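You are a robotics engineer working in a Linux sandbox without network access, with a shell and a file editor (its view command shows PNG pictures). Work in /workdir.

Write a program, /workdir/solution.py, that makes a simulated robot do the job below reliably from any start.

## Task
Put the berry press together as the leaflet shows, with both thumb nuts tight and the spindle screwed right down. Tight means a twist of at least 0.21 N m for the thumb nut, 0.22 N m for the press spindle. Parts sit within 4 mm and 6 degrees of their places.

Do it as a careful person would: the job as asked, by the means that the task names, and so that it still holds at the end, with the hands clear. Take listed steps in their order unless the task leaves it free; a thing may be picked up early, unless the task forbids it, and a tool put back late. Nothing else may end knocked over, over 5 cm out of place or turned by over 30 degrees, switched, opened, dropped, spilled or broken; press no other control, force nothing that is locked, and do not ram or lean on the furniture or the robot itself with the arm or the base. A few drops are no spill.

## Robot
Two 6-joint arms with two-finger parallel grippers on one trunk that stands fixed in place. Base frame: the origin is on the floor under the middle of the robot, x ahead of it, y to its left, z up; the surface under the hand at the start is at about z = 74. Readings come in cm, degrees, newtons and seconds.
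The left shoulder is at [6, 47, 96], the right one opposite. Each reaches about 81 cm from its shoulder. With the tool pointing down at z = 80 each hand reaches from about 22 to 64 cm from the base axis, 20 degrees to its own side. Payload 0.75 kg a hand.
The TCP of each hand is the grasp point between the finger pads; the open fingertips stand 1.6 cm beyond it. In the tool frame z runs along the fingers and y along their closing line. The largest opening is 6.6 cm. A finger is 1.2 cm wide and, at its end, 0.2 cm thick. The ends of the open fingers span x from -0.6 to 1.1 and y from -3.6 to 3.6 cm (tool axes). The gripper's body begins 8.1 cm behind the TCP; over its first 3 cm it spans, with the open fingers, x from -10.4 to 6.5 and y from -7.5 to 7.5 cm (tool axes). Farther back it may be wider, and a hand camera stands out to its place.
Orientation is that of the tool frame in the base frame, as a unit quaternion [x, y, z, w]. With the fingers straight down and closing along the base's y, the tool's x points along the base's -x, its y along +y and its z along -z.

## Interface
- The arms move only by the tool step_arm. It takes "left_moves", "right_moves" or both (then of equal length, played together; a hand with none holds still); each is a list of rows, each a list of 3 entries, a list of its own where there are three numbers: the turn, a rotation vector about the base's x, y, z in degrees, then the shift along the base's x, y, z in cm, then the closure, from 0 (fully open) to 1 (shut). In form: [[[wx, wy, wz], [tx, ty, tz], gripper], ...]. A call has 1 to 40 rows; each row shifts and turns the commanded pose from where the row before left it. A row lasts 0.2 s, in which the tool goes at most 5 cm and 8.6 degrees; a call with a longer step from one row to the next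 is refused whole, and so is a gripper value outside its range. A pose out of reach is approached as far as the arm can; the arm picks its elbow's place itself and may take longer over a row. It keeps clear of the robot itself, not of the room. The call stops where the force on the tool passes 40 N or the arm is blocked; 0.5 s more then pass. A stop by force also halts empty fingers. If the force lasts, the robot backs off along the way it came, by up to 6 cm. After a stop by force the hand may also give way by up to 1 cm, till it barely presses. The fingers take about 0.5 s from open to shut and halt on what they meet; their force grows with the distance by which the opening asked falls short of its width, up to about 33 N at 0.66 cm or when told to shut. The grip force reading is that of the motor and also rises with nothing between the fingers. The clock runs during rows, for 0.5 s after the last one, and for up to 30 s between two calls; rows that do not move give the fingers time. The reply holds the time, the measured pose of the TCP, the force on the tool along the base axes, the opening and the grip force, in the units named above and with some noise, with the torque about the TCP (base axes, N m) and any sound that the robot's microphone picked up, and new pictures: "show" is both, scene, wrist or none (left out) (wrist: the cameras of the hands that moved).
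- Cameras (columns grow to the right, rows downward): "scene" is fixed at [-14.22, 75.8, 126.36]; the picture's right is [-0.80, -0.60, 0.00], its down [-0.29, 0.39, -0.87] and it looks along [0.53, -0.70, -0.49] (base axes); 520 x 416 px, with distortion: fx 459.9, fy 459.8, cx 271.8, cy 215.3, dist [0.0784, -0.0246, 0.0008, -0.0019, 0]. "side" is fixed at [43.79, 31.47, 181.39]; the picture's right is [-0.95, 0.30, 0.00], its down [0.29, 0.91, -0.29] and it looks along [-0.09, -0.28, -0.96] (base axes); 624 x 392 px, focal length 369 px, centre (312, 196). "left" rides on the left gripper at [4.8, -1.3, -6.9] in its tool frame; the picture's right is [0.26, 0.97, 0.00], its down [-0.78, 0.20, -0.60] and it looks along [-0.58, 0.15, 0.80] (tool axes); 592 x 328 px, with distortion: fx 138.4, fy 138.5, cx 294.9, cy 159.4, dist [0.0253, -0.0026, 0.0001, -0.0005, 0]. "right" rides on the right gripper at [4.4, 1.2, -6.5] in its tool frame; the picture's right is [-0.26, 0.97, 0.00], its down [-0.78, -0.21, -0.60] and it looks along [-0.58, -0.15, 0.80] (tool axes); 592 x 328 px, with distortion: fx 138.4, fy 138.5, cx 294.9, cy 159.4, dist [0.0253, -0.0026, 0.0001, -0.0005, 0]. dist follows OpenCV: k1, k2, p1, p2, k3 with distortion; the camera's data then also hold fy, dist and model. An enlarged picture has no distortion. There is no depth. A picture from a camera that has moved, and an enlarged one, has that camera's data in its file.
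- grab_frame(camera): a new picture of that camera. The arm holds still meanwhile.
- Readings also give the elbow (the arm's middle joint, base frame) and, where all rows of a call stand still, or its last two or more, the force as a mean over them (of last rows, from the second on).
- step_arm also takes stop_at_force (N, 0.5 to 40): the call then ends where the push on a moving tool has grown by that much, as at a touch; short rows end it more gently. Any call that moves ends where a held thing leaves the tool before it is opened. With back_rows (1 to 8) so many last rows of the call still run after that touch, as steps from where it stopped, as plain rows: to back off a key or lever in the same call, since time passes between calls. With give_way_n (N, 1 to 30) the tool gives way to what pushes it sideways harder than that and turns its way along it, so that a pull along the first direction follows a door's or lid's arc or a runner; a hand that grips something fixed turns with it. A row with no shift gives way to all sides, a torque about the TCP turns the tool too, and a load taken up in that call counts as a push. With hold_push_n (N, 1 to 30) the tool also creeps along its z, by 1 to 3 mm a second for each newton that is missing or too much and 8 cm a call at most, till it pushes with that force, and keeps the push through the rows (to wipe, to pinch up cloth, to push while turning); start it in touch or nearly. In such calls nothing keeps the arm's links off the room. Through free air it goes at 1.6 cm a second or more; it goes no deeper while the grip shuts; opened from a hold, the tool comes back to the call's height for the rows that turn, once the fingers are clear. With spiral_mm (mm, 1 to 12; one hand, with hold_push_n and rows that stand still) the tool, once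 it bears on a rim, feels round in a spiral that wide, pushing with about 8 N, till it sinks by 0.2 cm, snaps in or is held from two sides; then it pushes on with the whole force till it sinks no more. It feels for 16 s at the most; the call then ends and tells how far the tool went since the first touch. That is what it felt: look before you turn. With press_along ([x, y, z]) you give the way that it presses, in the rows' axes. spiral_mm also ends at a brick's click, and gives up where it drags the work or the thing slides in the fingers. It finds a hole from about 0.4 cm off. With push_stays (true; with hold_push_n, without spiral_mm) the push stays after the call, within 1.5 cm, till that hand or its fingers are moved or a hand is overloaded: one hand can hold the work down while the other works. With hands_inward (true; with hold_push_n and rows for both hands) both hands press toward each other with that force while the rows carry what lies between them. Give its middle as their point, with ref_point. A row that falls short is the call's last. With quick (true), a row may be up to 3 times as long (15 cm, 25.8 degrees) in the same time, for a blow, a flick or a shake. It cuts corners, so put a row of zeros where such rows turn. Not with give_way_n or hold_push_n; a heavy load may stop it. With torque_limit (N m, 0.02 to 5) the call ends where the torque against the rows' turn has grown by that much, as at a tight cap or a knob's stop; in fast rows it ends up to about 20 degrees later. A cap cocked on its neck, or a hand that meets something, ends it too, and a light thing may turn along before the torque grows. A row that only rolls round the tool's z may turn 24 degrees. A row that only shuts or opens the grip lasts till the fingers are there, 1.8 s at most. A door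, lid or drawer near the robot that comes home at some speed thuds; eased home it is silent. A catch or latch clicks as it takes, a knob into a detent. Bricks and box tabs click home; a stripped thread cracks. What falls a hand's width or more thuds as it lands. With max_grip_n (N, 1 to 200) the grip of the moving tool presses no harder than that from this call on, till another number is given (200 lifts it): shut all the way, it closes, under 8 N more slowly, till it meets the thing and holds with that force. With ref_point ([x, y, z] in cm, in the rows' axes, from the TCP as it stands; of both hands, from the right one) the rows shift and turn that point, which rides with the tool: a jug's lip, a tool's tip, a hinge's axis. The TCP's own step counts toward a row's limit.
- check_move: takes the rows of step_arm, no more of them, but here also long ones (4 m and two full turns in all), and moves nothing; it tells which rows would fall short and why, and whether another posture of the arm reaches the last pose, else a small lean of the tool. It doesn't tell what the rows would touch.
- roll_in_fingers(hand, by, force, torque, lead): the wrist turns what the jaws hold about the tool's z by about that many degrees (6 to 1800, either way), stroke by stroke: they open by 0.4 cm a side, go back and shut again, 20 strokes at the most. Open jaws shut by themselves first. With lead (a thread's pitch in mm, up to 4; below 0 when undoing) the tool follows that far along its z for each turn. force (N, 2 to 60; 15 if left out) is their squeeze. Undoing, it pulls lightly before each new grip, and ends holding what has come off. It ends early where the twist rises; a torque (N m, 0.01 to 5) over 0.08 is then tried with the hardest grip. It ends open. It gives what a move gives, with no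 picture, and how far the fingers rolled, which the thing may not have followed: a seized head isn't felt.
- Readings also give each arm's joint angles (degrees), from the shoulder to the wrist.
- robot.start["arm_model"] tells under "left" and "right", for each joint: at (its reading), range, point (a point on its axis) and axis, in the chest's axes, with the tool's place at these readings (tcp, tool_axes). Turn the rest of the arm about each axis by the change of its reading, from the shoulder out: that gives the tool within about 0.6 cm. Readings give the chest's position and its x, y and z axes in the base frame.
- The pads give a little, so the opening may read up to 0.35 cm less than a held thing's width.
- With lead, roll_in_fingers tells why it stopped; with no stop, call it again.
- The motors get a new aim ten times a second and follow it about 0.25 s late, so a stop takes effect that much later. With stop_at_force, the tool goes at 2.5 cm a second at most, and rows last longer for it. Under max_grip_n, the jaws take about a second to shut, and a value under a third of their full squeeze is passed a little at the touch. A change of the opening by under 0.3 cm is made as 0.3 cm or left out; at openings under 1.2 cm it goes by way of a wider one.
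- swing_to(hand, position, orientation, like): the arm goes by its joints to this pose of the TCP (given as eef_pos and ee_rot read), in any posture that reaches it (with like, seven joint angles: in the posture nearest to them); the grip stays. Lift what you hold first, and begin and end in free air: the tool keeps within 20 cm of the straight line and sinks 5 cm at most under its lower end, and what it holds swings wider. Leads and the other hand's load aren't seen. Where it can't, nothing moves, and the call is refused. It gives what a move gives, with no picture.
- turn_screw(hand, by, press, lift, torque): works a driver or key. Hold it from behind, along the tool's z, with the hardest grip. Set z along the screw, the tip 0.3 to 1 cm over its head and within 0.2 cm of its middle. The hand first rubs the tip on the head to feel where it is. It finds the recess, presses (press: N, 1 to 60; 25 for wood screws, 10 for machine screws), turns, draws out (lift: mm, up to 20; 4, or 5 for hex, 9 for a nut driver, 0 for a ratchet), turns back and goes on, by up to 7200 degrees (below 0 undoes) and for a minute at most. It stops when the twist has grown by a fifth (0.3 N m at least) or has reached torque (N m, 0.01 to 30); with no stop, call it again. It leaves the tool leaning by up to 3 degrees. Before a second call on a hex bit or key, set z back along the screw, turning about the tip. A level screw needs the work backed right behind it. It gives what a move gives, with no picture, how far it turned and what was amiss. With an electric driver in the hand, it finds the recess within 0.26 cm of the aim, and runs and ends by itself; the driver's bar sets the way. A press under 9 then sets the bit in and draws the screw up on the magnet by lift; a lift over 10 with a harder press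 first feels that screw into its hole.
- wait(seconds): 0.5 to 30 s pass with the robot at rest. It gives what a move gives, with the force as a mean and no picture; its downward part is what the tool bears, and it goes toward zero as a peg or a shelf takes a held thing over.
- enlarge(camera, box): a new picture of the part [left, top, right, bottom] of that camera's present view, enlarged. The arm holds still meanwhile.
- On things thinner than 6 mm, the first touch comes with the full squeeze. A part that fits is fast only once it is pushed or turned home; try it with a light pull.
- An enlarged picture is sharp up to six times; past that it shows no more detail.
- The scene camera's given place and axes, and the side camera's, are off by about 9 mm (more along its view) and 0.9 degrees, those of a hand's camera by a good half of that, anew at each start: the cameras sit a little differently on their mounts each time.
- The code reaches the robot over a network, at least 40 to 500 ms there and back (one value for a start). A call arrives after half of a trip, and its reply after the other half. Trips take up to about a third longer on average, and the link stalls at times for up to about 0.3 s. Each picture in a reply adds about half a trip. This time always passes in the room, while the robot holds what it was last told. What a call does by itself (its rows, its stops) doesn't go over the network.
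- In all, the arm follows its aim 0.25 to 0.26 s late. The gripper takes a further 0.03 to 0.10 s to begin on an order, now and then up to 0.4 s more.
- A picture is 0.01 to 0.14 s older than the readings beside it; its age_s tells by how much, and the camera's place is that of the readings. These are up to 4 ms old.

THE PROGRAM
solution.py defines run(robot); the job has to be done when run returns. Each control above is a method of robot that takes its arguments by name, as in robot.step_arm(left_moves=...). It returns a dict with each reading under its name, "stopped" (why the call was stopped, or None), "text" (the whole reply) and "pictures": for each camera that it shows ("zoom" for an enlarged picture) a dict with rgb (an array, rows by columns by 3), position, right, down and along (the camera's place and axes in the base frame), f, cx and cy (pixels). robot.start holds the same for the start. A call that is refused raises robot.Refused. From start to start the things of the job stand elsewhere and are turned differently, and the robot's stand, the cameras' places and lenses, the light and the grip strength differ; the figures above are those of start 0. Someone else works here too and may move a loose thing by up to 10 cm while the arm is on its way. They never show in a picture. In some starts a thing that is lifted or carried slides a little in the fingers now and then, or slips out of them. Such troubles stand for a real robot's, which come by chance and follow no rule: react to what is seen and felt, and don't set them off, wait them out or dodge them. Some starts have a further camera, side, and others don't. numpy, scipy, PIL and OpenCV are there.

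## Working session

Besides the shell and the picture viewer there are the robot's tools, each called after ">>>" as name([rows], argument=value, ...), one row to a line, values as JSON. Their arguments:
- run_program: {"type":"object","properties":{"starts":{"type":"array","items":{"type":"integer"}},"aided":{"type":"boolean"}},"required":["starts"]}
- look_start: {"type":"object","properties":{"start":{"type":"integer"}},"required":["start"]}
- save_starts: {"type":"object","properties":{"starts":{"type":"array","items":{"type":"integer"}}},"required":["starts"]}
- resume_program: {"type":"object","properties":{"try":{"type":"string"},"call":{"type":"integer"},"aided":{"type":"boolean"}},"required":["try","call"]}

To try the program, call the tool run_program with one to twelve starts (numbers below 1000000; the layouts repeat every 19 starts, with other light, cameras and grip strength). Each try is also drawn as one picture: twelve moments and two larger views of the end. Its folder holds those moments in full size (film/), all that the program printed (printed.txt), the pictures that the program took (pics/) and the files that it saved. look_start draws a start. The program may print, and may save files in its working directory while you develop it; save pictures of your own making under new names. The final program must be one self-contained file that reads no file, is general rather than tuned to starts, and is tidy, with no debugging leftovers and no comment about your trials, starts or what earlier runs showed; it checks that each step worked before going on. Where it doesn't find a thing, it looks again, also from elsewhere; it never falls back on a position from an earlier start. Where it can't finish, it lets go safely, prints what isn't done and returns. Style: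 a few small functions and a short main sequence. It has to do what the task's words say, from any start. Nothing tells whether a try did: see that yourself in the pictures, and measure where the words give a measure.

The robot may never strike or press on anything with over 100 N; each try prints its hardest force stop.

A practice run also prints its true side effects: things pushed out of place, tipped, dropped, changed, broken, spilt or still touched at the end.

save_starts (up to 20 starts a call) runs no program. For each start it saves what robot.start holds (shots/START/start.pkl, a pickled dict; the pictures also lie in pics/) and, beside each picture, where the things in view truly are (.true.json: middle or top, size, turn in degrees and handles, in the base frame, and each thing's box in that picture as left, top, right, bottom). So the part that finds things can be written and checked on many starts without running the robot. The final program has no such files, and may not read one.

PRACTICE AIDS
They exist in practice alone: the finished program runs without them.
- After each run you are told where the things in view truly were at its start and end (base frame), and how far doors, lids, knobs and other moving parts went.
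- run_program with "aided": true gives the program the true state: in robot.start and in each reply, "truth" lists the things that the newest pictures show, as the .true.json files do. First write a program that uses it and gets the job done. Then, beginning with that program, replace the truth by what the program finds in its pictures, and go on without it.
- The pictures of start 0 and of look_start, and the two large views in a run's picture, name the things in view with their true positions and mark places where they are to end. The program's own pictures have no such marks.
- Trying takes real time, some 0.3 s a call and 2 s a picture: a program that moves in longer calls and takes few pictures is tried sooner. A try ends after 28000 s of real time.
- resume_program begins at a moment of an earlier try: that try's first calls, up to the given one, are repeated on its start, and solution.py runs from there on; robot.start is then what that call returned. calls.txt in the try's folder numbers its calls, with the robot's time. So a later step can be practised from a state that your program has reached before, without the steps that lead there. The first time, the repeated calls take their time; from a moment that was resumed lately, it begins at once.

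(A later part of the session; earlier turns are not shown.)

```bash
cd /workdir/dev; cat arm.py plan.py
```

```text
from world import *


# ------------------------------------------------------------------ one arm
# Joints: waist, shoulder (from upright), elbow (from straight), forearm roll, wrist pitch, wrist roll.

STIFFNESS = 2.3                                            # of shoulder and elbow, N m per degree
STICTION = np.array([0.13, 0.95, 0.42, 0.1, 0.12, 0.1])  # how far a joint's aim must lead it before it moves
DRAG = np.array([0, -0.33, -0.03, 0, 0, 0])                # the lead in the middle of that band
SAG = np.array([0, 0.55, 0.5, 0, 0, 0])                    # a further lag, which the force doesn't show
LIMITS = np.array([[-150, -60, 10, -170, 8, -172], [150, 79, 150, 170, 123, 172]])


class Mishap(Exception):
    """Something went wrong that is worth another try."""


def ease(s):
    s = np.clip(s, 0, 1)
    return s * s * (3 - 2 * s)


class Hand:
    """An arm with its gripper and camera, in the world's frame.

    errors: true less read, as learnt from the pictures: six joints, the shoulder's place, a step of the camera's mount."""

    def __init__(self, robot, side, base):
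        self.robot, self.side, self.base = robot, side, base
        model = robot.start['arm_model'][side]
        points = np.array(model['point'] + [model['tcp']])[[1, 3, 5, 7]]
        self.shoulder, self.lengths = points[0] + robot.start['chest position'], norm(np.diff(points, axis=0), axis=1)
        self.first_doubt = np.diag(np.square([1.5, 1.5, 2, 4, 3, 4, 1.2, 1.2, 0.6, 0, 0, 0, 0, 0, 0]))
        self.errors, self.doubt = np.zeros(15), self.first_doubt + np.diag(np.square([0] * 9 + [0.35, 0.35, 0.6, 0.4, 0.4, 0.4]))
        self.stray, self.closure, self.load, self.hold, self.hop = np.zeros(15), 0., None, None, None
        self.read = self.aim = self.solve(self.read_pose(robot.start))
        self.drift = 10
        self.note(robot.start)
        self.mount = inv(self.read_pose(robot.start)) @ View(robot.start['pictures'][side]).read
        self.lens = View(robot.start['pictures'][side])

    # -- kinematics in the robot's base frame, and in the world's

    def chain(self, q):
        upper, fore, hand = self.lengths
        waist, shoulder, elbow, roll, pitch, twist = np.moveaxis(q, -1, 0)
        return shift(*self.shoulder) @ rz(waist) @ ry(shoulder) @ shift(z=upper) @ ry(elbow) @ shift(z=fore) @ rz(roll) @ ry(pitch) @ shift(z=hand) @ rz(twist)

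    def solve(self, T, least_bend=0):
        upper, fore, hand = self.lengths
        x, y, z = np.moveaxis(T[..., :3, 3] - hand * T[..., :3, 2] - self.shoulder, -1, 0)
        elbow = np.arccos(np.clip((x * x + y * y + z * z - upper ** 2 - fore ** 2) / (2 * upper * fore), -1, np.cos(np.radians(least_bend))))
        shoulder = np.arctan2(np.hypot(x, y), z) - np.arctan2(fore * np.sin(elbow), upper + fore * np.cos(elbow))
        R = ry(-np.degrees(shoulder + elbow)) @ rz(-np.degrees(np.arctan2(y, x))) @ T
        return np.degrees(np.stack([np.arctan2(y, x), shoulder, elbow, np.arctan2(R[..., 1, 2], R[..., 0, 2]),
                                    np.arccos(np.clip(R[..., 2, 2], -1, 1)), np.arctan2(R[..., 2, 1], -R[..., 2, 0])], -1))

    @property
    def stand(self):
        """The robot's base frame, as this arm has found it."""
        return self.base @ shift(*self.errors[6:9])

    def tool_at(self, read, errors=None):
        errors = self.errors if errors is None else errors
        return self.base @ shift(*errors[6:9]) @ self.chain(read + errors[:6])

    def camera_at(self, read, errors=None):
        errors = self.errors if errors is None else errors
        return self.tool_at(read, errors) @ self.mount @ motion(errors[9:])

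    def joints_for(self, tools, least_bend=25):
        """The readings at which the tool truly has these poses, or comes as near as it can."""
        return np.clip(self.solve(inv(self.stand) @ tools, least_bend + self.errors[2]) - self.errors[:6], *LIMITS)

    def own_room(self, tools, openings):
        """How far the robot will reckon the gripper to be from its platform; it doesn't go where they would touch."""
        return gripper_room(carry(inv(self.chain(self.joints_for(tools))), PLATFORM_EDGE), openings[:, None]).min(-1) + 0.3

    def slopes(self, pose_at):
        """Steps of the tool or the camera, in its own axes, per unit of each error."""
        moved = np.array([pose_at(self.read, self.errors + 0.01 * e) for e in np.eye(15)])
        return gap(shift(), inv(pose_at(self.read)) @ moved).T / 0.01

    @property
    def pose(self):
        return self.tool_at(self.read)

    def strain(self, tools):
        """How awkward these tool poses are for the arm; infinite where it can't hold them well."""
        _, shoulder, elbow, roll, pitch, twist = np.moveaxis(self.joints_for(tools), -1, 0)
        cost = (np.maximum(48 - elbow, 0) / 16) ** 2 + (np.maximum(36 - elbow, 0) / 5) ** 2 + ((180 - lean(tools)) / 40) ** 2 + (roll / 60) ** 2 + (20 / pitch) ** 2 + (twist / 150) ** 4
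        fine = (elbow > 26) & (elbow < 135) & (shoulder < 77) & (np.abs(roll) < 150) & (pitch > 16) & (pitch < 118) & (np.abs(twist) < 165)
        return np.where(fine & (lean(tools) > 95), cost, np.inf)

    # -- readings

    def read_pose(self, reply):
        T = shift(*reply[self.side + '_eef_pos'])
        T[:3, :3] = Rotation.from_quat(reply[self.side + '_ee_rot']).as_matrix()
        return T

    def moved_to(self, read):
        travel = np.abs(read - self.read).max()
        self.doubt = self.doubt + np.diag(np.square([0.1] * 6 + [0.06] * 3 + [0] * 6)) * (0.05 + travel / 30)
        self.read, self.drift = read, self.drift + (travel / 10) ** 2
        self.carry_load()

    def carry_load(self):
        if self.load:
            self.load.pose = self.pose @ self.hold

    def note(self, reply, free=True):
        """Takes a reply in. In free air the force tells how far shoulder and elbow lag, and so where the motors aim."""
        self.moved_to(self.solve(self.read_pose(reply)))
        self.opening, self.torque = reply[self.side + '_finger_gap'], np.array(reply[self.side + '_ft_torque'])
        self.force = np.array(reply.get(self.side + '_mean force', reply[self.side + '_contact_force']))
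        wrists = self.chain(self.read + np.vstack([np.zeros(6), np.eye(6) / 100])) @ [0, 0, -self.lengths[2], 1]
        weight = self.load.kind.weight if self.load else 0
        self.lead = (wrists[0] - wrists[1:])[:, :3] @ (self.force + weight * UP) * np.degrees(1) / STIFFNESS * [0, 1, 1, 0, 0, 0]
        if free:
            self.drift = (self.drift + 0.05) / (self.drift + 1.05)
            self.aim = self.aim + self.drift * (self.read + self.lead - self.aim)
        if np.abs(self.read + self.lead - self.aim).max() > 8:
            self.aim = self.read + self.lead

    # -- moving

    def leads(self, path):
        """How far the aims have to lead on this way through joint readings."""
        reach = norm(carry(self.chain(path[-1]), [0, 0, -10])[:2] - self.shoulder[:2])
        slip, leads = np.zeros(6), []
        for step in np.diff(path, axis=0, prepend=[self.read]):
            slip = np.clip(slip + step / 0.12, -1, 1)
            leads.append((DRAG + slip * STICTION) * [1, reach / 55, 1, 1, 1, 1])
        return np.array(leads)

    def rows_to(self, aims):
        poses = self.chain(np.vstack([self.aim, aims]) - SAG)
        steps, self.aim = gap(poses[:-1], poses[1:]), aims[-1]
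        parts = np.ceil(np.maximum(norm(steps[:, :3], axis=1) / 4.9, norm(steps[:, 3:], axis=1) / 8.5) + 1e-6).astype(int)
        return [[list(step[3:]), list(step[:3]), self.closure] for step in np.repeat(steps / parts[:, None], parts, axis=0)]

    def send(self, rows, free, **options):
        for first in range(0, len(rows), 40):
            reply = self.robot.step_arm(**{self.side + '_moves': rows[first:first + 40]}, **options)
            self.note(reply, free and first + 40 >= len(rows))
            if reply['stopped']:
                self.aim, self.drift = self.read + self.lead, 10
                return reply['stopped']

    def follow(self, path, free=True, **options):
        """Runs through joint readings, a row each; tells why it was stopped, if it was. free: no touch is expected."""
        stopped = self.send(self.rows_to(path + self.leads(path)) + [[[0, 0, 0], [0, 0, 0], self.closure]] * 2, free, **options)
        if stopped and self.load:
            self.note(self.robot.wait(seconds=0.6), False)
        if self.load and self.opening < self.hop.width - 0.55:
            raise Mishap(f'the {self.load.kind.name} slipped out of the fingers')
        if stopped and free:
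            raise Mishap(stopped)
        return stopped

    def line(self, *goals, pace=1.5):
        """Joint readings along straight ways from pose to pose, at about `pace` cm a row."""
        poses = [self.pose]
        for goal in goals:
            step = gap(poses[-1], goal)
            rows = int(np.ceil(max(norm(step[:3]) / pace, norm(step[3:]) / 4) + 1e-6))
            poses += list(nudge(poses[-1], ease(np.arange(1, rows + 1) / rows)[:, None] * step))
        return self.joints_for(np.array(poses[1:]))

    def off(self, goal):
        """How far the tool, or the foot of its load, is beside where this pose has it; height counts less."""
        points = carry(self.hold, self.load.kind.foot) if self.load else [[0, 0, 1]]
        return norm((carry(goal, points) - carry(self.pose, points)) * [1, 1, 0.3], axis=1).max()

    def move(self, goal, within=0.3, pace=1.5, free=True):
        """Goes straight to a pose; tries again while it is farther off than that."""
        for _ in range(4):
            self.follow(self.line(goal, pace=pace), free)
            if self.off(goal) < within:
                break

    def haul(self, way):
        """Takes the tool along a way against a steady drag: the aims move on by what is still missing of the next short step."""
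        start, length = self.pose, norm(way)
        for _ in range(10 + int(2 * length)):
            done = (self.pose - start)[:3, 3] @ unit(way)
            missing = self.joints_for(shift(*unit(way) * (done + 0.7)) @ start) - self.read
            aims = np.linspace(self.aim, self.aim + missing * [2 if self.hop.width else 1, 1, 1, 1, 1, 0.5], 4)[1:]
            if done > length - 0.3 or self.send(self.rows_to(aims), False):
                break

    def open_to(self, opening, at=None, **options):
        """Moves the fingers, with the joints at rest in the middle of their friction."""
        rows = self.rows_to((self.read if at is None else self.joints_for(at)) + self.leads(self.read[None]))
        self.closure = float(np.clip(1 - opening / WIDEST, 0, 1))
        self.send(rows + [[[0, 0, 0], [0, 0, 0], self.closure]], False, **options)

    def picture(self, points=None):
        """What the hand's camera sees; enlarged to these points, if any are given."""
        if points is None:
            view = View(self.robot.grab_frame(camera=self.side)['pictures'][self.side])
        else:
            self.lens.pose = self.camera_at(self.read)
            view = View(self.robot.enlarge(camera=self.side, box=self.lens.frame(points, 5))['pictures']['zoom'])
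        self.moved_to(self.solve(view.read @ inv(self.mount)))
        view.source, view.joints, view.opening, view.pose = self, self.read, self.opening, self.camera_at(self.read)
        return view

    def limbs(self):
        """The arm's bulk, as models with their poses."""
        q = self.read + self.errors[:6]
        upper = self.stand @ shift(*self.shoulder) @ rz(q[0]) @ ry(q[1])
        return [(LIMB, upper), (LIMB, upper @ shift(z=self.lengths[0]) @ ry(q[2])), (BODY_MODEL, self.pose)]


class Eye:
    """The fixed camera."""

    def __init__(self, robot, base):
        self.robot, self.lens = robot, View(robot.start['pictures']['scene'])
        self.pose, self.doubt, self.stray = base @ self.lens.read, spread(1.2, 1.2), np.zeros(6)

    def picture(self, points):
        self.lens.pose = self.pose
        view = View(self.robot.enlarge(camera='scene', box=self.lens.frame(points, 6))['pictures']['zoom'])
        view.source, view.pose = self, self.pose
        return view
from arm import *


# ------------------------------------------------------------------ planning

RNG = np.random.default_rng(0)
Hop = namedtuple('Hop', 'part hand grasp width source spot turn')
Hop.__doc__ = """One pick and place: the tool's pose in the part's axes, the spots from and to which it goes, and how the part is turned there."""


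def way_out(kind, tools):
    """The way on which open fingers leave a part: as nearly up as their closing line allows, but straight back from under the spindle's handle."""
    closing = tools[..., :3, 1]
    return -tools[..., :3, 2] if kind is SPINDLE else unit(UP - closing * closing[..., 2:])


def backed(kind, tools, distance):
    result = tools.copy()
    result[..., :3, 3] += way_out(kind, tools) * np.asarray(distance)[..., None]
    return result


def hover_height(kind, pose, tools):
    """How far the fingers have to back off to be clear of the part."""
    tips, way = tools[..., :3, 3] + TIP_Z * tools[..., :3, 2], way_out(kind, tools)
    return np.clip((way @ carry(pose, kind.model.cloud).T).max(-1) - (way * tips).sum(-1) + 1.5, 2.7, 8)


def levelled(kind, pose):
    """A round part's pose, spun so that its y is level."""
    side = np.cross(UP, pose[:3, 2])
    if not kind.round or norm(side) < 0.03:
        return pose
    x, y, _ = side @ pose[:3, :3]
    return pose @ rz(np.degrees(np.arctan2(-x, y)))


def in_sight(hand, tools, points):
    """The share of these points that the hand's camera has in the band between its fingers and the picture's top."""
    x, y, z = np.moveaxis(carry(inv(tools), points) - hand.mount[:3, 3], -1, 0)
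    return ((x > -0.45 * z) & (x < 0.24 * z) & (np.abs(y) < 1.5 * z)).mean(-1)


def grasp_costs(hand, kind, spot, cloud):
    """For every grasp of a part on this spot (only the present one, if it is held): its cost, and how the part is best turned for it."""
    pose, rise, turns = spot.pose, spot.rise, kind.turns if spot.turns is None else spot.turns
    grasps, widths = (inv(hand.hold)[None], np.array([hand.hop.width])) if hand.load else (kind.grasps, kind.widths)
    tools = pose @ turns @ grasps[:, None]
    costs = hand.strain(tools) + (np.abs(tools[..., 2, 1]) / 0.5) ** 2
    some = np.nonzero(costs < 14)
    tools, opening = tools[some], widths[some[0]] + PLAY
    stages = [tools, backed(kind, tools, 1.2), backed(kind, tools, hover_height(kind, pose, tools)), shift(z=rise / 2 + 0.7) @ tools, shift(z=rise + 1.5) @ tools]
    cost = np.max([costs[some]] + [hand.strain(stage) for stage in (stages[2], stages[4])], axis=0)
    if spot.on:
        cost += 2 * np.maximum(1 - in_sight(hand, stages[4], carry(spot.on.pose, BASE.samples)) / 0.35, 0) ** 2
    cloud = cloud[norm(cloud - pose[:3, 3], axis=1) < 26 + rise]
    room = np.where(cost < 16, 2., 0)
    for k, stage in enumerate(stages):
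        free = room > 0.1
        room[free] = np.min([room[free], tool_room(stage[free], opening[free], cloud), hand.own_room(stage[free], opening[free])], axis=0)
    costs = np.full(costs.shape, np.inf)
    costs[some] = np.where(room > 0.1, cost + (0.3 / np.maximum(room, 0.1)) ** 2, np.inf)
    return costs.min(1), turns[costs.argmin(1)]


def free_places(bench, kind, rest, cloud, cost=0):
    """Spots on the board or the table, handy and clear of all else, for a part that is put down like this."""
    around, spots = cKDTree(cloud[cloud[:, 2] > -0.5, :2]), []
    places = grid(np.arange(-22, 9, 2), np.arange(-48, 49, 2))
    places = np.c_[places, floor_at(places)]
    for yaw in [0] if kind.round and rest[2, 2] > 0.99 else range(0, 180 if rest[2, 2] > 0.99 else 360, 30):
        points = places[:, None] + carry(rz(yaw) @ rest, kind.model.cloud[::1 + len(kind.model.cloud) // 60])
        free = (np.ptp(floor_at(points * [[[[0.96]]], [[[1.04]]]]), axis=(0, 2)) == 0) & (np.abs(points[..., 0] + 7) < 17.5).all(1)
        free &= around.query(points[..., :2], distance_upper_bound=2.5)[0].min(1) > 2.5
        for handy in carry(bench.stand, [(32, y, 75) for y in (0, 0, 0, 25, -25)]):
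            if free.any():
                place = places[free][(norm(places - handy, axis=1) - 3 * places[:, 2])[free].argmin()]
                free &= norm(places - place, axis=1) > 7
                spots.append(Spot(shift(*place) @ rz(yaw) @ rest, cost=cost - place[2]))
    return spots


def parking(bench, part, cloud):
    """Other spots where a part can be put down, to be taken again otherwise or by the other hand."""
    kind = part.kind
    spots = [spot for spot in SOCKETS.get(kind, []) if norm(cloud - carry(spot.pose, [0, 0, 5.5]), axis=1).min() > 1.6]
    for rest, cost in kind.parks:
        spots += free_places(bench, kind, rest, cloud, cost)
    return [spot for spot in spots if spot.turns is not None or part.strayed_from(kind.nearest(spot.pose, part.pose)) > 1.5]


def filling_order(bench, kind):
    """The seats of this kind, ordered so that the ones that are filled first hinder the others least."""
    def cost(seat):
        filled = np.vstack([cloud] + [carry(other.pose, kind.model.cloud) for other in seats if other is not seat])
        return min(min(grasp_costs(hand, kind, seat, filled)[0] + kind.costs) for hand in bench.hands)

    seats, cloud, order = list(bench.seats[kind]), bench.cloud(*bench.loose(kind)), []
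    while seats:
        order.insert(0, min(seats, key=cost))
        seats.remove(order[0])
    return order


def way_in(bench):
    """How the base gets to where one arm reaches all of it from above: straight toward the robot, then slantwise.

    Returns the two stops, the parts that lie in the way, and the level points that the base sweeps."""
    def swept(corner, end):
        low = BASE.model.cloud[BASE.model.cloud[:, 2] < 2.1][::2, :2]
        return cKDTree((np.vstack([np.linspace((0, 0), corner, 8), np.linspace(corner, end, 6)])[:, None] + low).reshape(-1, 2))

    def blocks(points):
        return way.query(points[:, :2], distance_upper_bound=1.5)[0].min() < 1.5

    straight, aside = grid(np.arange(0, 14, 0.5), span(10, 0.5)).T
    corners, ends, options = np.c_[-straight, 0 * aside], np.c_[-straight - np.abs(aside), aside], []
    reach = np.array([norm(ends - carry(hand.stand, hand.shoulder)[:2], axis=1) for hand in bench.hands])
    costs = (np.maximum(reach - 53, 0) ** 2 + [[0], [2]]).min(0) + 0.25 * norm(ends, axis=1) + (straight > 0) / 2
    for k in np.argsort(np.where(ends[:, 0] > -14.2, costs, np.inf)):
        if options and costs[k] > min(options)[0]:
            break
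        way = swept(corners[k], ends[k])
        if not blocks(STANDS.cloud):
            options.append((costs[k] + 2 * sum(blocks(part.cloud) for part in bench.loose()), k))
    k = min(options)[1]
    way = swept(corners[k], ends[k])
    return [corners[k], ends[k]], [part for part in bench.loose() if blocks(part.cloud)], way.data


def plan(bench, parts, goals, whim=0, dislike=0):
    """The first hop of the cheapest chain of hops that brings one of the parts to one of the goals, or None.

    whim: how much chance is added to the costs, so that a second try goes another way. dislike: a further cost for each grasp."""
    def add(spot, cloud):
        spots.append(spot)
        tables.append([grasp_costs(hand, kind, spot, cloud) for hand in bench.hands])

    kind, spots, tables = parts[0].kind, [], []
    cloud = bench.cloud(*bench.riders(parts[0])) if len(parts) == 1 else bench.cloud()
    for part in parts:
        add(Spot(levelled(kind, part.pose), part.depth_in(SOCKETS.get(kind, []) + goals), np.inf), bench.cloud(part))
    ends = [np.inf] * len(parts) + [0] * len(goals)
    for batch in (lambda: goals), (lambda: parking(bench, parts[0], cloud)):
        for spot in batch():
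            add(spot, cloud)
        costs = np.array([[table[0] for table in pair] for pair in tables])
        costs += whim * RNG.random(costs.shape)
        hops = costs[:, None] + costs + kind.costs + dislike + np.array([spot.cost + 4 for spot in spots])[:, None, None]
        cheapest, onward = hops.min((2, 3)), np.r_[ends, np.full(len(spots) - len(ends), np.inf)]
        for _ in range(2):
            onward[len(ends):] = (cheapest + onward).min(1)[len(ends):]
        totals = cheapest[:len(parts)] + onward
        if totals.min() < 10:
            break
    if np.isfinite(totals.min()):
        source, to = np.unravel_index(totals.argmin(), totals.shape)
        h, g = np.unravel_index(hops[source, to].argmin(), hops.shape[2:])
        part, taken, put = parts[source], tables[source][h][1][g], tables[to][h][1][g]
        grasp = inv(part.pose) @ spots[source].pose @ taken @ kind.grasps[g]
        return Hop(part, bench.hands[h], grasp, kind.widths[g], Spot(part.pose, spots[source].rise), spots[to], put @ kind.grasps[g] @ inv(grasp))


def plan_onward(bench, hop, spots):
    """The hop carried on to the best of these spots, with the part as it now lies in the fingers; None if no spot will do."""
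    options = [(*grasp_costs(hop.hand, hop.part.kind, spot, bench.cloud(hop.part)), spot) for spot in spots]
    costs, turns, spot = min(options, key=lambda option: option[0][0] + option[2].cost, default=([np.inf], None, None))
    return hop._replace(grasp=inv(hop.hand.hold), spot=spot, turn=turns[0]) if np.isfinite(costs[0]) else None


def plan_slide(bench, place):
    """A hop that takes the base up to 5 cm nearer to a place, and that way.

    It goes along the line through the base's middle and the fingers; the arm is stiffest where that line meets its shoulder."""
    base, way = bench.base, np.r_[place - bench.base.pose[:2, 3], 0]
    outward = unit(carry(BASE.grasps, [[PAD_X, 0, 1]])[:, 0] * [1, 1, 0]) @ base.pose[:3, :3].T
    forward, pushing = outward * np.sign(BASE.widths - 0.1)[:, None], BASE.widths == 0
    in_line = np.array([outward @ unit((carry(hand.stand, hand.shoulder) - base.middle) * [1, 1, 0]) for hand in bench.hands])
    ahead = forward @ unit(way)
    dislike = np.where(ahead > 0.5, 30 * (1 - ahead) + pushing * (200 * (1 - in_line) + (lean(BASE.grasps) > 160) * 5), np.inf)
    hop = plan(bench, [base], [Spot(shift(*unit(way) * min(norm(way), 5)) @ base.pose)], dislike=dislike)
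    if not hop:
        return None, way
    forward = forward[np.abs(BASE.grasps - hop.grasp).sum((1, 2)).argmin()]
    return hop, forward * min(forward @ way + (hop.width == 0), 5)


def plan_stroke(bench, part):
    """A hop that only takes hold of a part on its thread, and how many degrees clockwise it can be turned in that hold."""
    kind, cloud, options = part.kind, bench.cloud(part), []
    pose = shift(*part.pose[:3, 3]) @ rz(heading(part.pose))
    for hand in bench.hands:
        for g in np.flatnonzero((lean(kind.grasps) > 141) & (kind.costs == 0)):
            tools = pose @ rz(np.arange(0, -720, -15)) @ kind.grasps[g]
            costs = np.maximum(hand.strain(tools), hand.strain(backed(kind, tools, 3)))
            costs[np.tile(tool_room(tools[:24], kind.widths[g] + PLAY, cloud) < 0.2, 2)] = np.inf
            smooth = np.abs(np.diff(hand.joints_for(tools), axis=0)).max(1) < 40
            for first in range(0, 24, 24 // len(kind.turns)):
                steps = min(np.argmin(np.r_[(np.isfinite(costs[1:]) & smooth)[first:], False]), 18)
                worth = steps - (180 - lean(kind.grasps[g])) / 4 - costs[first:first + steps + 1].max() / 2
                options.append((worth, len(options), 15 * steps, Hop(part, hand, inv(pose) @ tools[first], kind.widths[g], Spot(part.pose), None, None)))
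    worth, _, angle, hop = max(options)
    return (hop, angle) if np.isfinite(worth) and angle else (None, 0)


def clearance(hand, tools, cloud):
    """How much room (5 at the most) the gripper and its load have at these poses."""
    free = tool_room(tools, max(hand.opening, WIDEST * (1 - hand.closure)), cloud)
    if hand.load:
        points = carry(tools @ hand.hold, hand.load.kind.model.cloud[::2])
        free = np.minimum(free, np.minimum(cKDTree(cloud).query(points, distance_upper_bound=5)[0], open_room(points)).min(1))
    return np.minimum(free, 5)


def route(hand, goal, cloud):
    """Joint readings for a way through free air to these: straight up as far as is needed, across and down; slowly where it is narrow."""
    def raised(joints, level):
        tool = hand.tool_at(joints)
        rises = np.arange(1, min(level - carry(tool, lowest)[:, 2].min(), 22), 1.2)
        return np.vstack([joints, *(hand.joints_for(shift(z=rise) @ tool, min(joints[2], 33)) for rise in rises)])

    tried, lowest = [], carry(hand.hold, hand.load.kind.model.corners) if hand.load else [[0, 0, TIP_Z]]
    for level in (0, 5, 8, 12, 16, 21, 26):
        stops = np.vstack([raised(hand.read, level), raised(goal, level)[::-1]])
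        path = np.vstack([hand.read] + [np.linspace(a, b, 2 + int(norm((b - a) / [1.5, 1.5, 2.5, 5, 4, 6])))[1:] for a, b in zip(stops, stops[1:])])
        tools = hand.tool_at(path)
        steps, free = gap(tools[:-1], tools[1:]), clearance(hand, tools, cloud)
        aside = np.r_[0, np.cumsum(norm(steps * [1, 1, 0.2, 0.1, 0.1, 0.1], axis=1))]
        wanted = np.minimum(np.minimum(free[0] + 0.3 * aside, free[-1] + 0.3 * (aside[-1] - aside)) - 0.3, 2.5)
        tried.append((max((wanted - free).max(), 0) + level / 100, len(tried), path, steps, free))
        if (free >= wanted).all():
            break
    _, _, path, steps, free = min(tried)
    lengths = np.maximum(norm(steps[:, :3], axis=1), norm(steps[:, 3:], axis=1) / 2) + 1e-6
    done = np.cumsum(lengths) - lengths / 2
    paces = np.minimum(np.clip(0.5 + free[1:], 1, 4), np.sqrt(0.2 + 1.5 * np.minimum(done, lengths.sum() - done)))
    rows = np.r_[0, np.cumsum(lengths / paces)]
    marks = np.linspace(0, rows[-1], 3 + int(rows[-1]))[1:]
    return np.transpose([np.interp(marks, rows, joint) for joint in path.T])


def viewpoint(hand, target, distance, cloud, slant=0):
    """A tool pose at which the hand's camera has the target in clear view, about `slant` degrees from above."""
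    way, tilt, roll, extra = grid(np.arange(0, 360, 15), np.arange(0, 76, 7.5), np.arange(0, 360, 30), [0, 4, 8, 14]).T
    tools = shift(*target) @ rz(way) @ ry(180 - tilt) @ rz(roll) @ motion(np.outer(distance + extra, [0, 0, -1, 0, 0, 0])) @ ry(8) @ shift(*-hand.mount[:3, 3])
    costs = hand.strain(tools) + ((tilt - slant) / 20) ** 2 + extra / 4 + (norm(hand.joints_for(tools) - hand.read, axis=1) / 120) ** 2
    order = np.argsort(costs)[:min(300, np.isfinite(costs).sum())]
    free = order[tool_room(tools[order], WIDEST, cloud) > 3]
    return tools[free[0]] if len(free) else None
```

```bash
cd /workdir/dev; cat see.py
```

```text
from plan import *
from scipy.linalg import block_diag


# ------------------------------------------------------------------ seeing

def best_step(sights, frame, slopes, doubt, rounds=4, count=1500):
    """Searches, from coarse to fine, for the errors that bring edges onto the pictures'. sights: pairs of a view and edges.

    The edges move by `slopes @ errors` in the frame's axes; `doubt` is the errors' covariance."""
    root = np.linalg.cholesky(doubt + 1e-9 * np.eye(len(doubt)))
    sights = [(view, Edges(*(x[::1 + len(edges.point) // 250] for x in edges))) for view, edges in sights if len(edges.point) >= 8]
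    sways = [norm(view.pull(edges.point, view.across(edges.point, edges.along), frame) @ slopes @ root, axis=1).mean() for view, edges in sights]
    pool, size = np.zeros((1, len(doubt))), 1.3
    for _ in range(rounds if sights else 0):
        draws = np.vstack([pool, pool[RNG.integers(len(pool), size=count)] + size * RNG.standard_normal((count, len(doubt)))])
        steps = draws @ (slopes @ root).T
        moves = frame @ motion(steps) @ inv(frame)
        scores = sum(view.rate(edges, moves, max(2, 2 ** round(np.log2(0.5 * size * sway + 1e-9)))) * min(len(edges.point), 60)
                     for (view, edges), sway in zip(sights, sways))
        seen = np.linalg.pinv(slopes @ root, 1e-3) @ steps.T
        pool = seen.T[np.argsort(-scores * np.exp(-(seen ** 2).sum(0) / 150))[:25]]
        size *= 0.45
    return root @ pool[0]


TINTS = dict(  # log (red / green), log (blue / green) and log green, each less the board's
    floor=[(0, 0, 0), (0, 0, -0.5), (-0.41, 0.04, 0.25), (-0.41, 0.04, -0.3), (-0.14, 0.01, -0.1), (-0.28, 0.03, 0), (-0.2, 0.15, -1.2)],
    blue=[(-0.38, 0.31, 0.2), (-0.3, 0.25, -0.4)], steel=[(-0.23, 0.18, 0.6), (-0.17, 0.13, 0.1), (-0.12, 0.09, -0.3)],
    beech=[(-0.2, -0.02, 0.7), (-0.1, -0.08, 0.55), (-0.02, -0.13, 0.25), (0.03, -0.18, -0.1)],
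    oak=[(0.1, -0.29, -0.1), (0.06, -0.22, 0.3), (0, -0.15, 0.5)], brass=[(-0.25, -0.1, 0.8), (-0.23, -0.2, 0.7), (-0.15, -0.38, 0.6), (0, -0.55, 0.3), (0.05, -0.6, -0.2)])
TINTS['bright'] = TINTS['mirror'] = TINTS['steel']
TILTS = np.array([shift()] + [turn(axis, sign * angle) for angle in (12, 25, 40, 55) for sign in (1, -1) for axis in (0, 1)])


def tints(rgb):
    red, green, blue = np.moveaxis(np.log(np.clip(rgb, 0, 255) + 5), -1, 0)
    return np.stack([red - green, blue - green, green], -1)


def dropped(kind, turns, places):
    """Poses with these turns that have the part's middle over these places and touch the floor."""
    poses = turns.copy()
    poses[:, :3, 3] = np.c_[places, np.zeros(len(places))] - turns[:, :3, :3] @ kind.model.middle
    points = carry(poses, kind.model.cloud[::1 + len(kind.model.cloud) // 80])
    poses[:, 2, 3] += (floor_at(points) - points[..., 2]).max(1)
    return poses, np.ptp(floor_at(points), axis=1) > 0


def distinct(kind, poses, scores, count, apart):
    """Indices of the best poses that differ from each other."""
    order, chosen = np.argsort(-scores)[:3000], []
    corners = carry(poses[order], kind.model.corners)
    while len(order) and len(chosen) < count:
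        chosen.append(order[0])
        far = norm(corners - corners[0], axis=2).max(1) > apart
        order, corners = order[far], corners[far]
    return np.array(chosen, int)


def guesses(kind, view, likeness):
    """Resting poses at which a part would cover pixels that look like it, each with the share of such pixels."""
    def alike(points, every=1):
        u, v = np.moveaxis(np.clip(view.project(points) + 1.5, 0, view.size + 1).astype(int), -1, 0)
        return padded[kind.stuff_of[::every], v, u].mean(-1)

    def cover(poses):
        return alike(carry(poses, kind.samples))

    padded = np.pad(likeness, ((0, 0), (1, 1), (1, 1)), constant_values=0.2)
    places, found = grid(np.arange(-25, 15, 0.6), np.arange(-48, 48, 0.6)), []
    for rest in kind.rests:
        poses = []
        for T in rz(np.arange(0, 1 if kind.round and abs(rest[2, 2]) > 0.99 else 360, 10)) @ rest:
            marks = (kind.samples[::7] - kind.model.middle) @ T[:3, :3].T + carry(rest, kind.model.middle) * UP
            likely = np.argsort(-alike(np.c_[places, floor_at(places)][:, None] + marks, 7))[:30]
            poses.append(dropped(kind, np.tile(T, (30, 1, 1)), places[likely])[0])
        poses = np.concatenate(poses)
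        poses = poses[distinct(kind, poses, cover(poses), 12 // len(kind.rests) + 2, 1.5)]
        which, tilt, x, y = grid(range(len(poses)), range(len(TILTS)), span(0.8, 0.4), span(0.8, 0.4)).T
        which, tilt = which.astype(int), tilt.astype(int)
        poses, on_edge = dropped(kind, TILTS[tilt] @ poses[which], carry(poses, [kind.model.middle])[which, 0, :2] + np.c_[x, y])
        scores = cover(poses) * np.where(tilt == 0, 1, np.where(on_edge, 0.97, 0.8))
        best = scores.reshape(-1, 25).argmax(1) + np.arange(0, len(poses), 25)
        found += [(scores[k], poses[k]) for k in best[distinct(kind, poses[best], scores[best], 72 // len(kind.rests), 0.3)]]
    for spot in SOCKETS.get(kind, []):
        found += [(1.6 * cover(T), T) for T in spot.pose @ (kind.turns if spot.turns is None else spot.turns)]
    return [(score, pose) for score, pose in found if score > 0.45]


def resting_doubt(kind, pose, sideways=0.4):
    """The doubt of a part that was just found: small in height and tilt where it lies flat on one level."""
    floors = floor_at(carry(pose, kind.model.cloud))
    flat = min(norm(rest[2, :3] - pose[2, :3]) for rest in kind.rests) < 0.02 and np.ptp(floors) == 0
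    return spread((sideways, sideways, 0.1 if flat else 0.3), (1.5, 1.5, 6) if flat else 7, inv(pose) @ shift(*carry(pose, kind.model.middle)))


def sliding(far):
    """The doubt of a thing that may have slid about that far."""
    return spread((far, far, 0), (0, 0, 7 * far))


def standing_parts():
    """The base, and the staves and posts in their stands."""
    return [Part(BASE, shift(), sliding(0.1)), *(Part(STAVE, slot, spread((0.04, 0.04, 0.01), 0.7)) for slot in RACK), *(Part(POST, stand, sliding(0.2)) for stand in POST_STANDS)]


def find_board(picture, table_height=74):
    """The pose of the robot's base frame in the world's, from a fixed camera."""
    view, tried = View(picture), []
    scene = GROUND + [(part.kind.model, part.pose) for part in standing_parts()]
    for x, y, yaw in grid([35, 47, 59], [-16, -4, 8], [-15, 0, 15]):
        board = shift(x, y, table_height - TABLE_Z) @ rz(yaw)
        view.pose = inv(board) @ view.read
        edges = view.outline(scene, range(1, len(scene)), 12)
        steps = grid(span(7, 1), span(7, 1), [0], [0], [0], [-5, 0, 5])
        scores = view.rate(edges, motion(steps), 8)
        tried += [(scores[k], board @ motion(steps[k])) for k in np.argsort(-scores)[:2]]
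    found = []
    for _, board in sorted(tried, key=lambda t: -t[0])[:6]:
        view.pose = inv(board) @ view.read
        edges = view.outline(scene, range(1, len(scene)))
        move = motion(best_step([(view, edges)], shift(), np.eye(6), spread(1, (0.5, 0.5, 2))))
        found.append((view.rate(edges, move[None], 2)[0], board @ move))
    board = max(found, key=lambda t: t[0])[1]
    return inv(shift(*board[:2, 3], table_height - TABLE_Z) @ rz(heading(board)))


class Bench:
    """All that is believed about the hands and the parts."""

    def __init__(self, robot):
        base = find_board(robot.start['pictures']['scene'])
        self.hands, self.parts = [Hand(robot, side, base) for side in ('left', 'right')], standing_parts()
        self.troubles = Mishap, robot.Refused
        self.base, self.eye, self.lost, self.lookouts, self.mishaps = self.parts[0], Eye(robot, base), [], [], 0
        self.seats = {kind: [Spot(place, rise, on=self.base, turns=ANY_WAY if kind is SPINDLE else None) for place in places] for kind, (places, rise) in SEATS.items()}

    @property
    def stand(self):
        return sum(hand.stand for hand in self.hands) / 2

    def scene(self, view):
        """The ground, the parts and what the picture can show of the robot, as they stood for it."""
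        def fingers(tool, opening):
            return [(model, tool @ shift(y=side * opening / 2)) for model, side in FINGERS]

        platform = [(PLATFORM, self.stand)]
        if view.source is self.eye:
            view.pose = self.eye.pose
            arms = [piece for hand in self.hands for piece in fingers(hand.pose, hand.opening) + hand.limbs()]
            return GROUND + [(part.kind.model, part.pose) for part in self.parts] + arms + platform
        hand = view.source
        tool, view.pose = hand.tool_at(view.joints), hand.camera_at(view.joints)
        return GROUND + [(part.kind.model, tool @ hand.hold if part is hand.load else part.pose) for part in self.parts] + fingers(tool, view.opening) + platform

    def index(self, part):
        return len(GROUND) + self.parts.index(part)

    def landmarks(self, *without):
        """The board, its stands and the parts that lie still."""
        return [1, 2] + [self.index(part) for part in self.parts if part not in (*without, *(hand.load for hand in self.hands))]

    def loose(self, kind=None):
        """The parts (of one kind) that aren't in the press yet."""
        return [part for part in self.parts[1:] if not part.seat and kind in (None, part.kind)]

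    def riders(self, part):
        """A part with what is seated on it."""
        return [other for other in self.parts if other is part or other.seat and other.seat.on is part]

    def fingertips(self):
        return len(GROUND) + len(self.parts) + np.arange(2)

    def adjust(self, thing, step):
        thing.stray = thing.stray + step
        if thing in self.hands:
            thing.errors = thing.errors + step
        elif thing is self.eye:
            thing.pose = thing.pose @ motion(step)
        else:
            move = thing.pose @ motion(step) @ inv(thing.pose)
            for part in self.riders(thing):
                part.pose = move @ part.pose
        for hand in self.hands:
            if hand.load is thing:
                hand.hold = hand.hold @ motion(step)
            hand.carry_load()

    def equations(self, view, wanted, things, reach):
        """For each edge point: how it moves with the things' steps, how far it is off (both in units of its noise), and a weight."""
        edges = view.outline(self.scene(view), wanted)
        if not len(edges.point):
            return np.zeros((0, sum(len(thing.stray) for thing in things) + 2))
        sharpness = view.f[0] / norm(edges.point - view.pose[:3, 3], axis=1)
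        across, miss, weight = view.match(edges, round(reach * np.clip(0.1 * np.median(sharpness), 1, 3)))
        columns = []
        for thing in things:
            if thing in self.hands:
                carried = np.isin(edges.thing, [*self.fingertips(), thing.load and self.index(thing.load)])[:, None]
                columns.append(carried * view.pull(edges.point, across, thing.pose) @ thing.slopes(thing.tool_at)
                               - (thing is view.source) * view.pull(edges.point, across, view.pose) @ thing.slopes(thing.camera_at))
            elif thing is self.eye:
                columns.append(-view.pull(edges.point, across, view.pose) * (thing is view.source))
            else:
                columns.append(np.isin(edges.thing, [*map(self.index, self.riders(thing))])[:, None] * view.pull(edges.point, across, thing.pose))
        noise = np.hypot(0.35, np.where(edges.thing == 1, 0.3, 0.025) * sharpness)  # the board's edge shows as several lines
        found, expected = np.bincount(edges.thing, weight)[edges.thing], np.bincount(edges.thing)[edges.thing]
        return np.c_[np.c_[np.hstack(columns), miss] / noise[:, None], weight / (1 + found / 40) * np.clip(5 * found / expected - 0.5, 0, 1)]

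    def refine(self, views, wanted, things, reaches=(4, 3, 2)):
        """Least squares: adjusts the things till the wanted edges lie on the pictures'. Returns the doubts that remain."""
        prior = inv(block_diag(*(thing.doubt + 1e-8 * np.eye(len(thing.stray)) for thing in things)))
        ends = np.cumsum([len(thing.stray) for thing in things])
        blocks = [slice(end - len(thing.stray), end) for thing, end in zip(things, ends)]
        for reach in reaches:
            rows = np.vstack([self.equations(view, wanted, things, reach) for view in views])
            J, miss, step = rows[:, :-2], rows[:, -2], np.zeros(len(prior))
            for width in (reach, 2, 1.5, 1.5):
                weight = rows[:, -1] / (1 + ((miss - J @ step) / (1.5 * width)) ** 2) ** 2
                certainty = prior + J.T * weight @ J
                step = np.linalg.solve(certainty, J.T * weight @ miss - prior @ np.concatenate([thing.stray for thing in things]))
            for thing, block in zip(things, blocks):
                self.adjust(thing, step[block])
        doubt = inv(certainty)
        return [doubt[block, block] for block in blocks]

    def settle(self, views, wanted, things, reaches=(4, 3, 2)):
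        """Refines, and takes the outcome as what is believed from now on."""
        for thing, doubt in zip(things, self.refine(views, wanted, things, reaches)):
            thing.doubt, thing.stray = doubt, 0 * thing.stray

    def support(self, view, wanted):
        """The share of these things' edges that the picture bears out."""
        edges = view.outline(self.scene(view), wanted, 3)
        if not len(edges.point):
            return 0.
        across, miss, weight = view.match(edges, 4)
        tolerance = np.hypot(0.7, 0.06 * view.f[0] / norm(edges.point - view.pose[:3, 3], axis=1))
        return float(np.minimum(2 * weight, 1) * np.exp(-0.5 * (miss / tolerance) ** 2) @ balance(across) * len(miss) / (len(miss) + 8))

    def calibrate(self, views):
        """Finds how the camera sits on its hand, from the outlines of the fingers."""
        hand, view = views[0].source, views[0]
        edges = view.outline(self.scene(view), self.fingertips(), 3)
        self.adjust(hand, np.r_[np.zeros(9), best_step([(view, edges)], view.pose, -np.eye(6), hand.doubt[9:, 9:])])
        self.settle(views, self.fingertips(), [hand], (4, 3, 2, 2))
        return min(self.support(view, self.fingertips()) for view in views)

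    def set_eye(self):
        """Finds the fixed camera's pose."""
        view, wanted = self.eye.picture(BOARD.corners), self.landmarks()
        self.adjust(self.eye, best_step([(view, view.outline(self.scene(view), wanted))], view.pose, -np.eye(6), self.eye.doubt, 6))
        self.refine([view], wanted, [self.eye])
        views = [view] + [self.eye.picture(points) for points in (self.base.corners, np.vstack([part.corners for part in self.parts[1:11]]))]
        self.settle(views, wanted, [self.eye, *self.parts], (5, 3, 2, 2))
        return self.support(views[1], [self.index(self.base)])

    def pin(self, thing, views, wanted, widenings, enough):
        """Searches for a hand's errors or a part's pose; casts wider, by one more doubt after the other, till the support is enough."""
        def restore(states):
            for other, state in zip(things, states):
                vars(other).update(state)

        things, tried = self.hands + self.parts, []
        start, doubt = [dict(vars(other)) for other in things], thing.doubt + 1e-8 * np.eye(len(thing.stray))
        for more in [0, *widenings]:
            restore(start)
            thing.doubt = doubt + more
            sights = [(view, view.outline(self.scene(view), wanted)) for view in views]
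            frame, slopes = (views[0].pose, -thing.slopes(thing.camera_at)) if thing in self.hands else (thing.pose, np.eye(6))
            self.adjust(thing, best_step(sights, frame, slopes, thing.doubt, *((6, 2500) if tried or np.trace(doubt) > 150 else (3, 600))))
            self.refine(views, wanted, [thing])
            counts = np.minimum([len(edges.point) for _, edges in sights], 60)
            supports = np.array([self.support(view, wanted) for view in views]) * (thing in self.hands or np.clip(1.3 - thing.sunk, 0, 1))
            support = counts @ supports / max(counts.sum(), 1)
            tried.append((support - min(thing.stray @ np.linalg.solve(doubt, thing.stray) / 300, 0.15), support, [dict(vars(other)) for other in things]))
            if counts.sum() < 50 or tried[-1][0] > enough and (supports > 0.8 * enough)[counts > 40].all():
                break
        _, support, states = max(tried, key=lambda t: t[0])
        restore(states if support > 0.25 else start)
        return support

    def likeness(self, view, kind):
        """How much each pixel looks like each stuff of this kind of part; it counts little on known things and far from the board."""
        width, height = view.size // 4
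        rays = view.rays(4 * grid(range(height), range(width))[:, ::-1] + 1.5)
        which = cast(self.scene(view), view.pose[:3, 3], rays)[2].reshape(height, width)
        x, y, _ = (view.pose[:3, 3] + rays * (1 - view.pose[2, 3]) / np.minimum(rays[:, 2:], -0.01)).T
        taken = (which > 1) | ((np.abs(x + 5) > 23) | (np.abs(y) > 52)).reshape(height, width)
        taken = cv2.resize(np.float32(taken), tuple(view.size)) > 0.3
        tint = tints(view.rgb)
        if view.f[0] == view.source.lens.f[0] and (which == 1).sum() > 60:
            view.source.board_tint = np.median(cv2.resize(tint, (width, height))[which == 1], axis=0)
        tint = np.float32((tint - view.source.board_tint) * [1, 1, 0.15])
        apart = {name: np.min([norm(tint - np.float32([r, b, 0.15 * g]), axis=2) for r, b, g in shades], axis=0) for name, shades in TINTS.items()}
        nearest = np.min(list(apart.values()), axis=0)
        likes = (np.clip(0.5 + (apart['floor'] - apart[stuff]) / 0.08, 0, 1) * np.clip(1.5 - (apart[stuff] - nearest) / 0.06, 0, 1) for stuff in kind.stuffs)
        return np.array([cv2.GaussianBlur(np.where(taken, 0.2, like), (0, 0), view.f[0] / 150) for like in likes])

    def try_pose(self, views, kind, pose):
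        """A part fitted from this pose on, and how well the pictures bear it out."""
        part = Part(kind, pose, resting_doubt(kind, pose))
        self.parts.append(part)
        support, part.stray = self.pin(part, views, [self.index(part)], [], 1), np.zeros(6)
        return support, self.parts.pop()

    def identify(self, views, kind):
        """The best fit of a part of this kind to what no known thing accounts for in the first picture."""
        def promise(guess):
            cover, pose = guess
            return cover * views[0].rate(views[0].outline(GROUND + [(kind.model, pose)], [len(GROUND)], 6), nudges, 4).max()

        nudges = motion(grid(*[span(0.4, 0.2)] * 3, [0], [0], [0]))
        best = sorted(guesses(kind, views[0], self.likeness(views[0], kind)), key=promise)[-8:]
        fits = [(cover, *self.try_pose(views, kind, pose)) for cover, pose in best]
        return max(((support * min(cover + 0.2, 1), part) for cover, support, part in fits), key=lambda fit: fit[0], default=(0, None))

    def cloud(self, *without):
        """Points on all that stands in the way, with the front edge of the robot's own platform."""
        return np.vstack([STANDS.cloud, carry(self.stand, PLATFORM_EDGE)] + [part.cloud for part in self.parts if part not in without])

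    def look(self, hand, part=None, also=np.zeros((0, 3))):
        """Corrects the hand and the parts from a wide picture and enlarged ones of a part; tells how well that part is borne out."""
        views, press = [hand.picture()], self.riders(self.base)
        shaky = self.base.doubt[0, 0] > 0.3 ** 2
        self.bearing = self.pin(hand, views, self.landmarks(part, *press * bool(shaky)), [hand.first_doubt * (k / 6) ** 2 for k in range(1, 7)], 0.4)
        if part:
            views += [camera.picture(np.vstack([part.corners, also])) for camera in (hand, self.eye)]
        if shaky or self.support(views[0], [self.index(self.base)]) < 0.3:
            self.pin(self.base, views, [*map(self.index, press)], [sliding(1), sliding(4)], 0.4)
        if part not in (None, self.base):
            self.pin(part, views[1:], [self.index(part)], [8 * part.doubt, 35 * part.doubt], 0.5)
        for other in self.parts:
            other.loosen(sliding(0.01))
        self.settle(views, self.landmarks(part) + ([self.index(part)] if part else []), [hand, self.eye, *self.parts])
        return max(self.support(view, [self.index(part)]) for view in views[1:]) if part else views[0]

    def search(self, hand, kinds):
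        """Looks for a part of each of these kinds that isn't known yet."""
        def close_ups(part):
            return [camera.picture(part.middle + 1.3 * (part.corners - part.middle)) for camera in (hand, self.eye)]

        wide = self.look(hand)
        for kind in kinds:
            last = next((part for part in self.lost if part.kind is kind), None)
            fits = [(0.4, None)]
            if last and wide.inside(wide.project(last.corners)).all():
                support, part = self.try_pose(close_ups(last), kind, last.pose)
                fits.append((support - 0.1, part))
            if fits[-1][0] < 0.6:
                quality, part = self.identify([wide], kind)
                fits += [self.identify(close_ups(part), kind)] if quality > 0.3 else []
            _, part = max(fits, key=lambda fit: fit[0])
            if part:
                self.parts.append(part)
                self.lost = [other for other in self.lost if other is not last]
```

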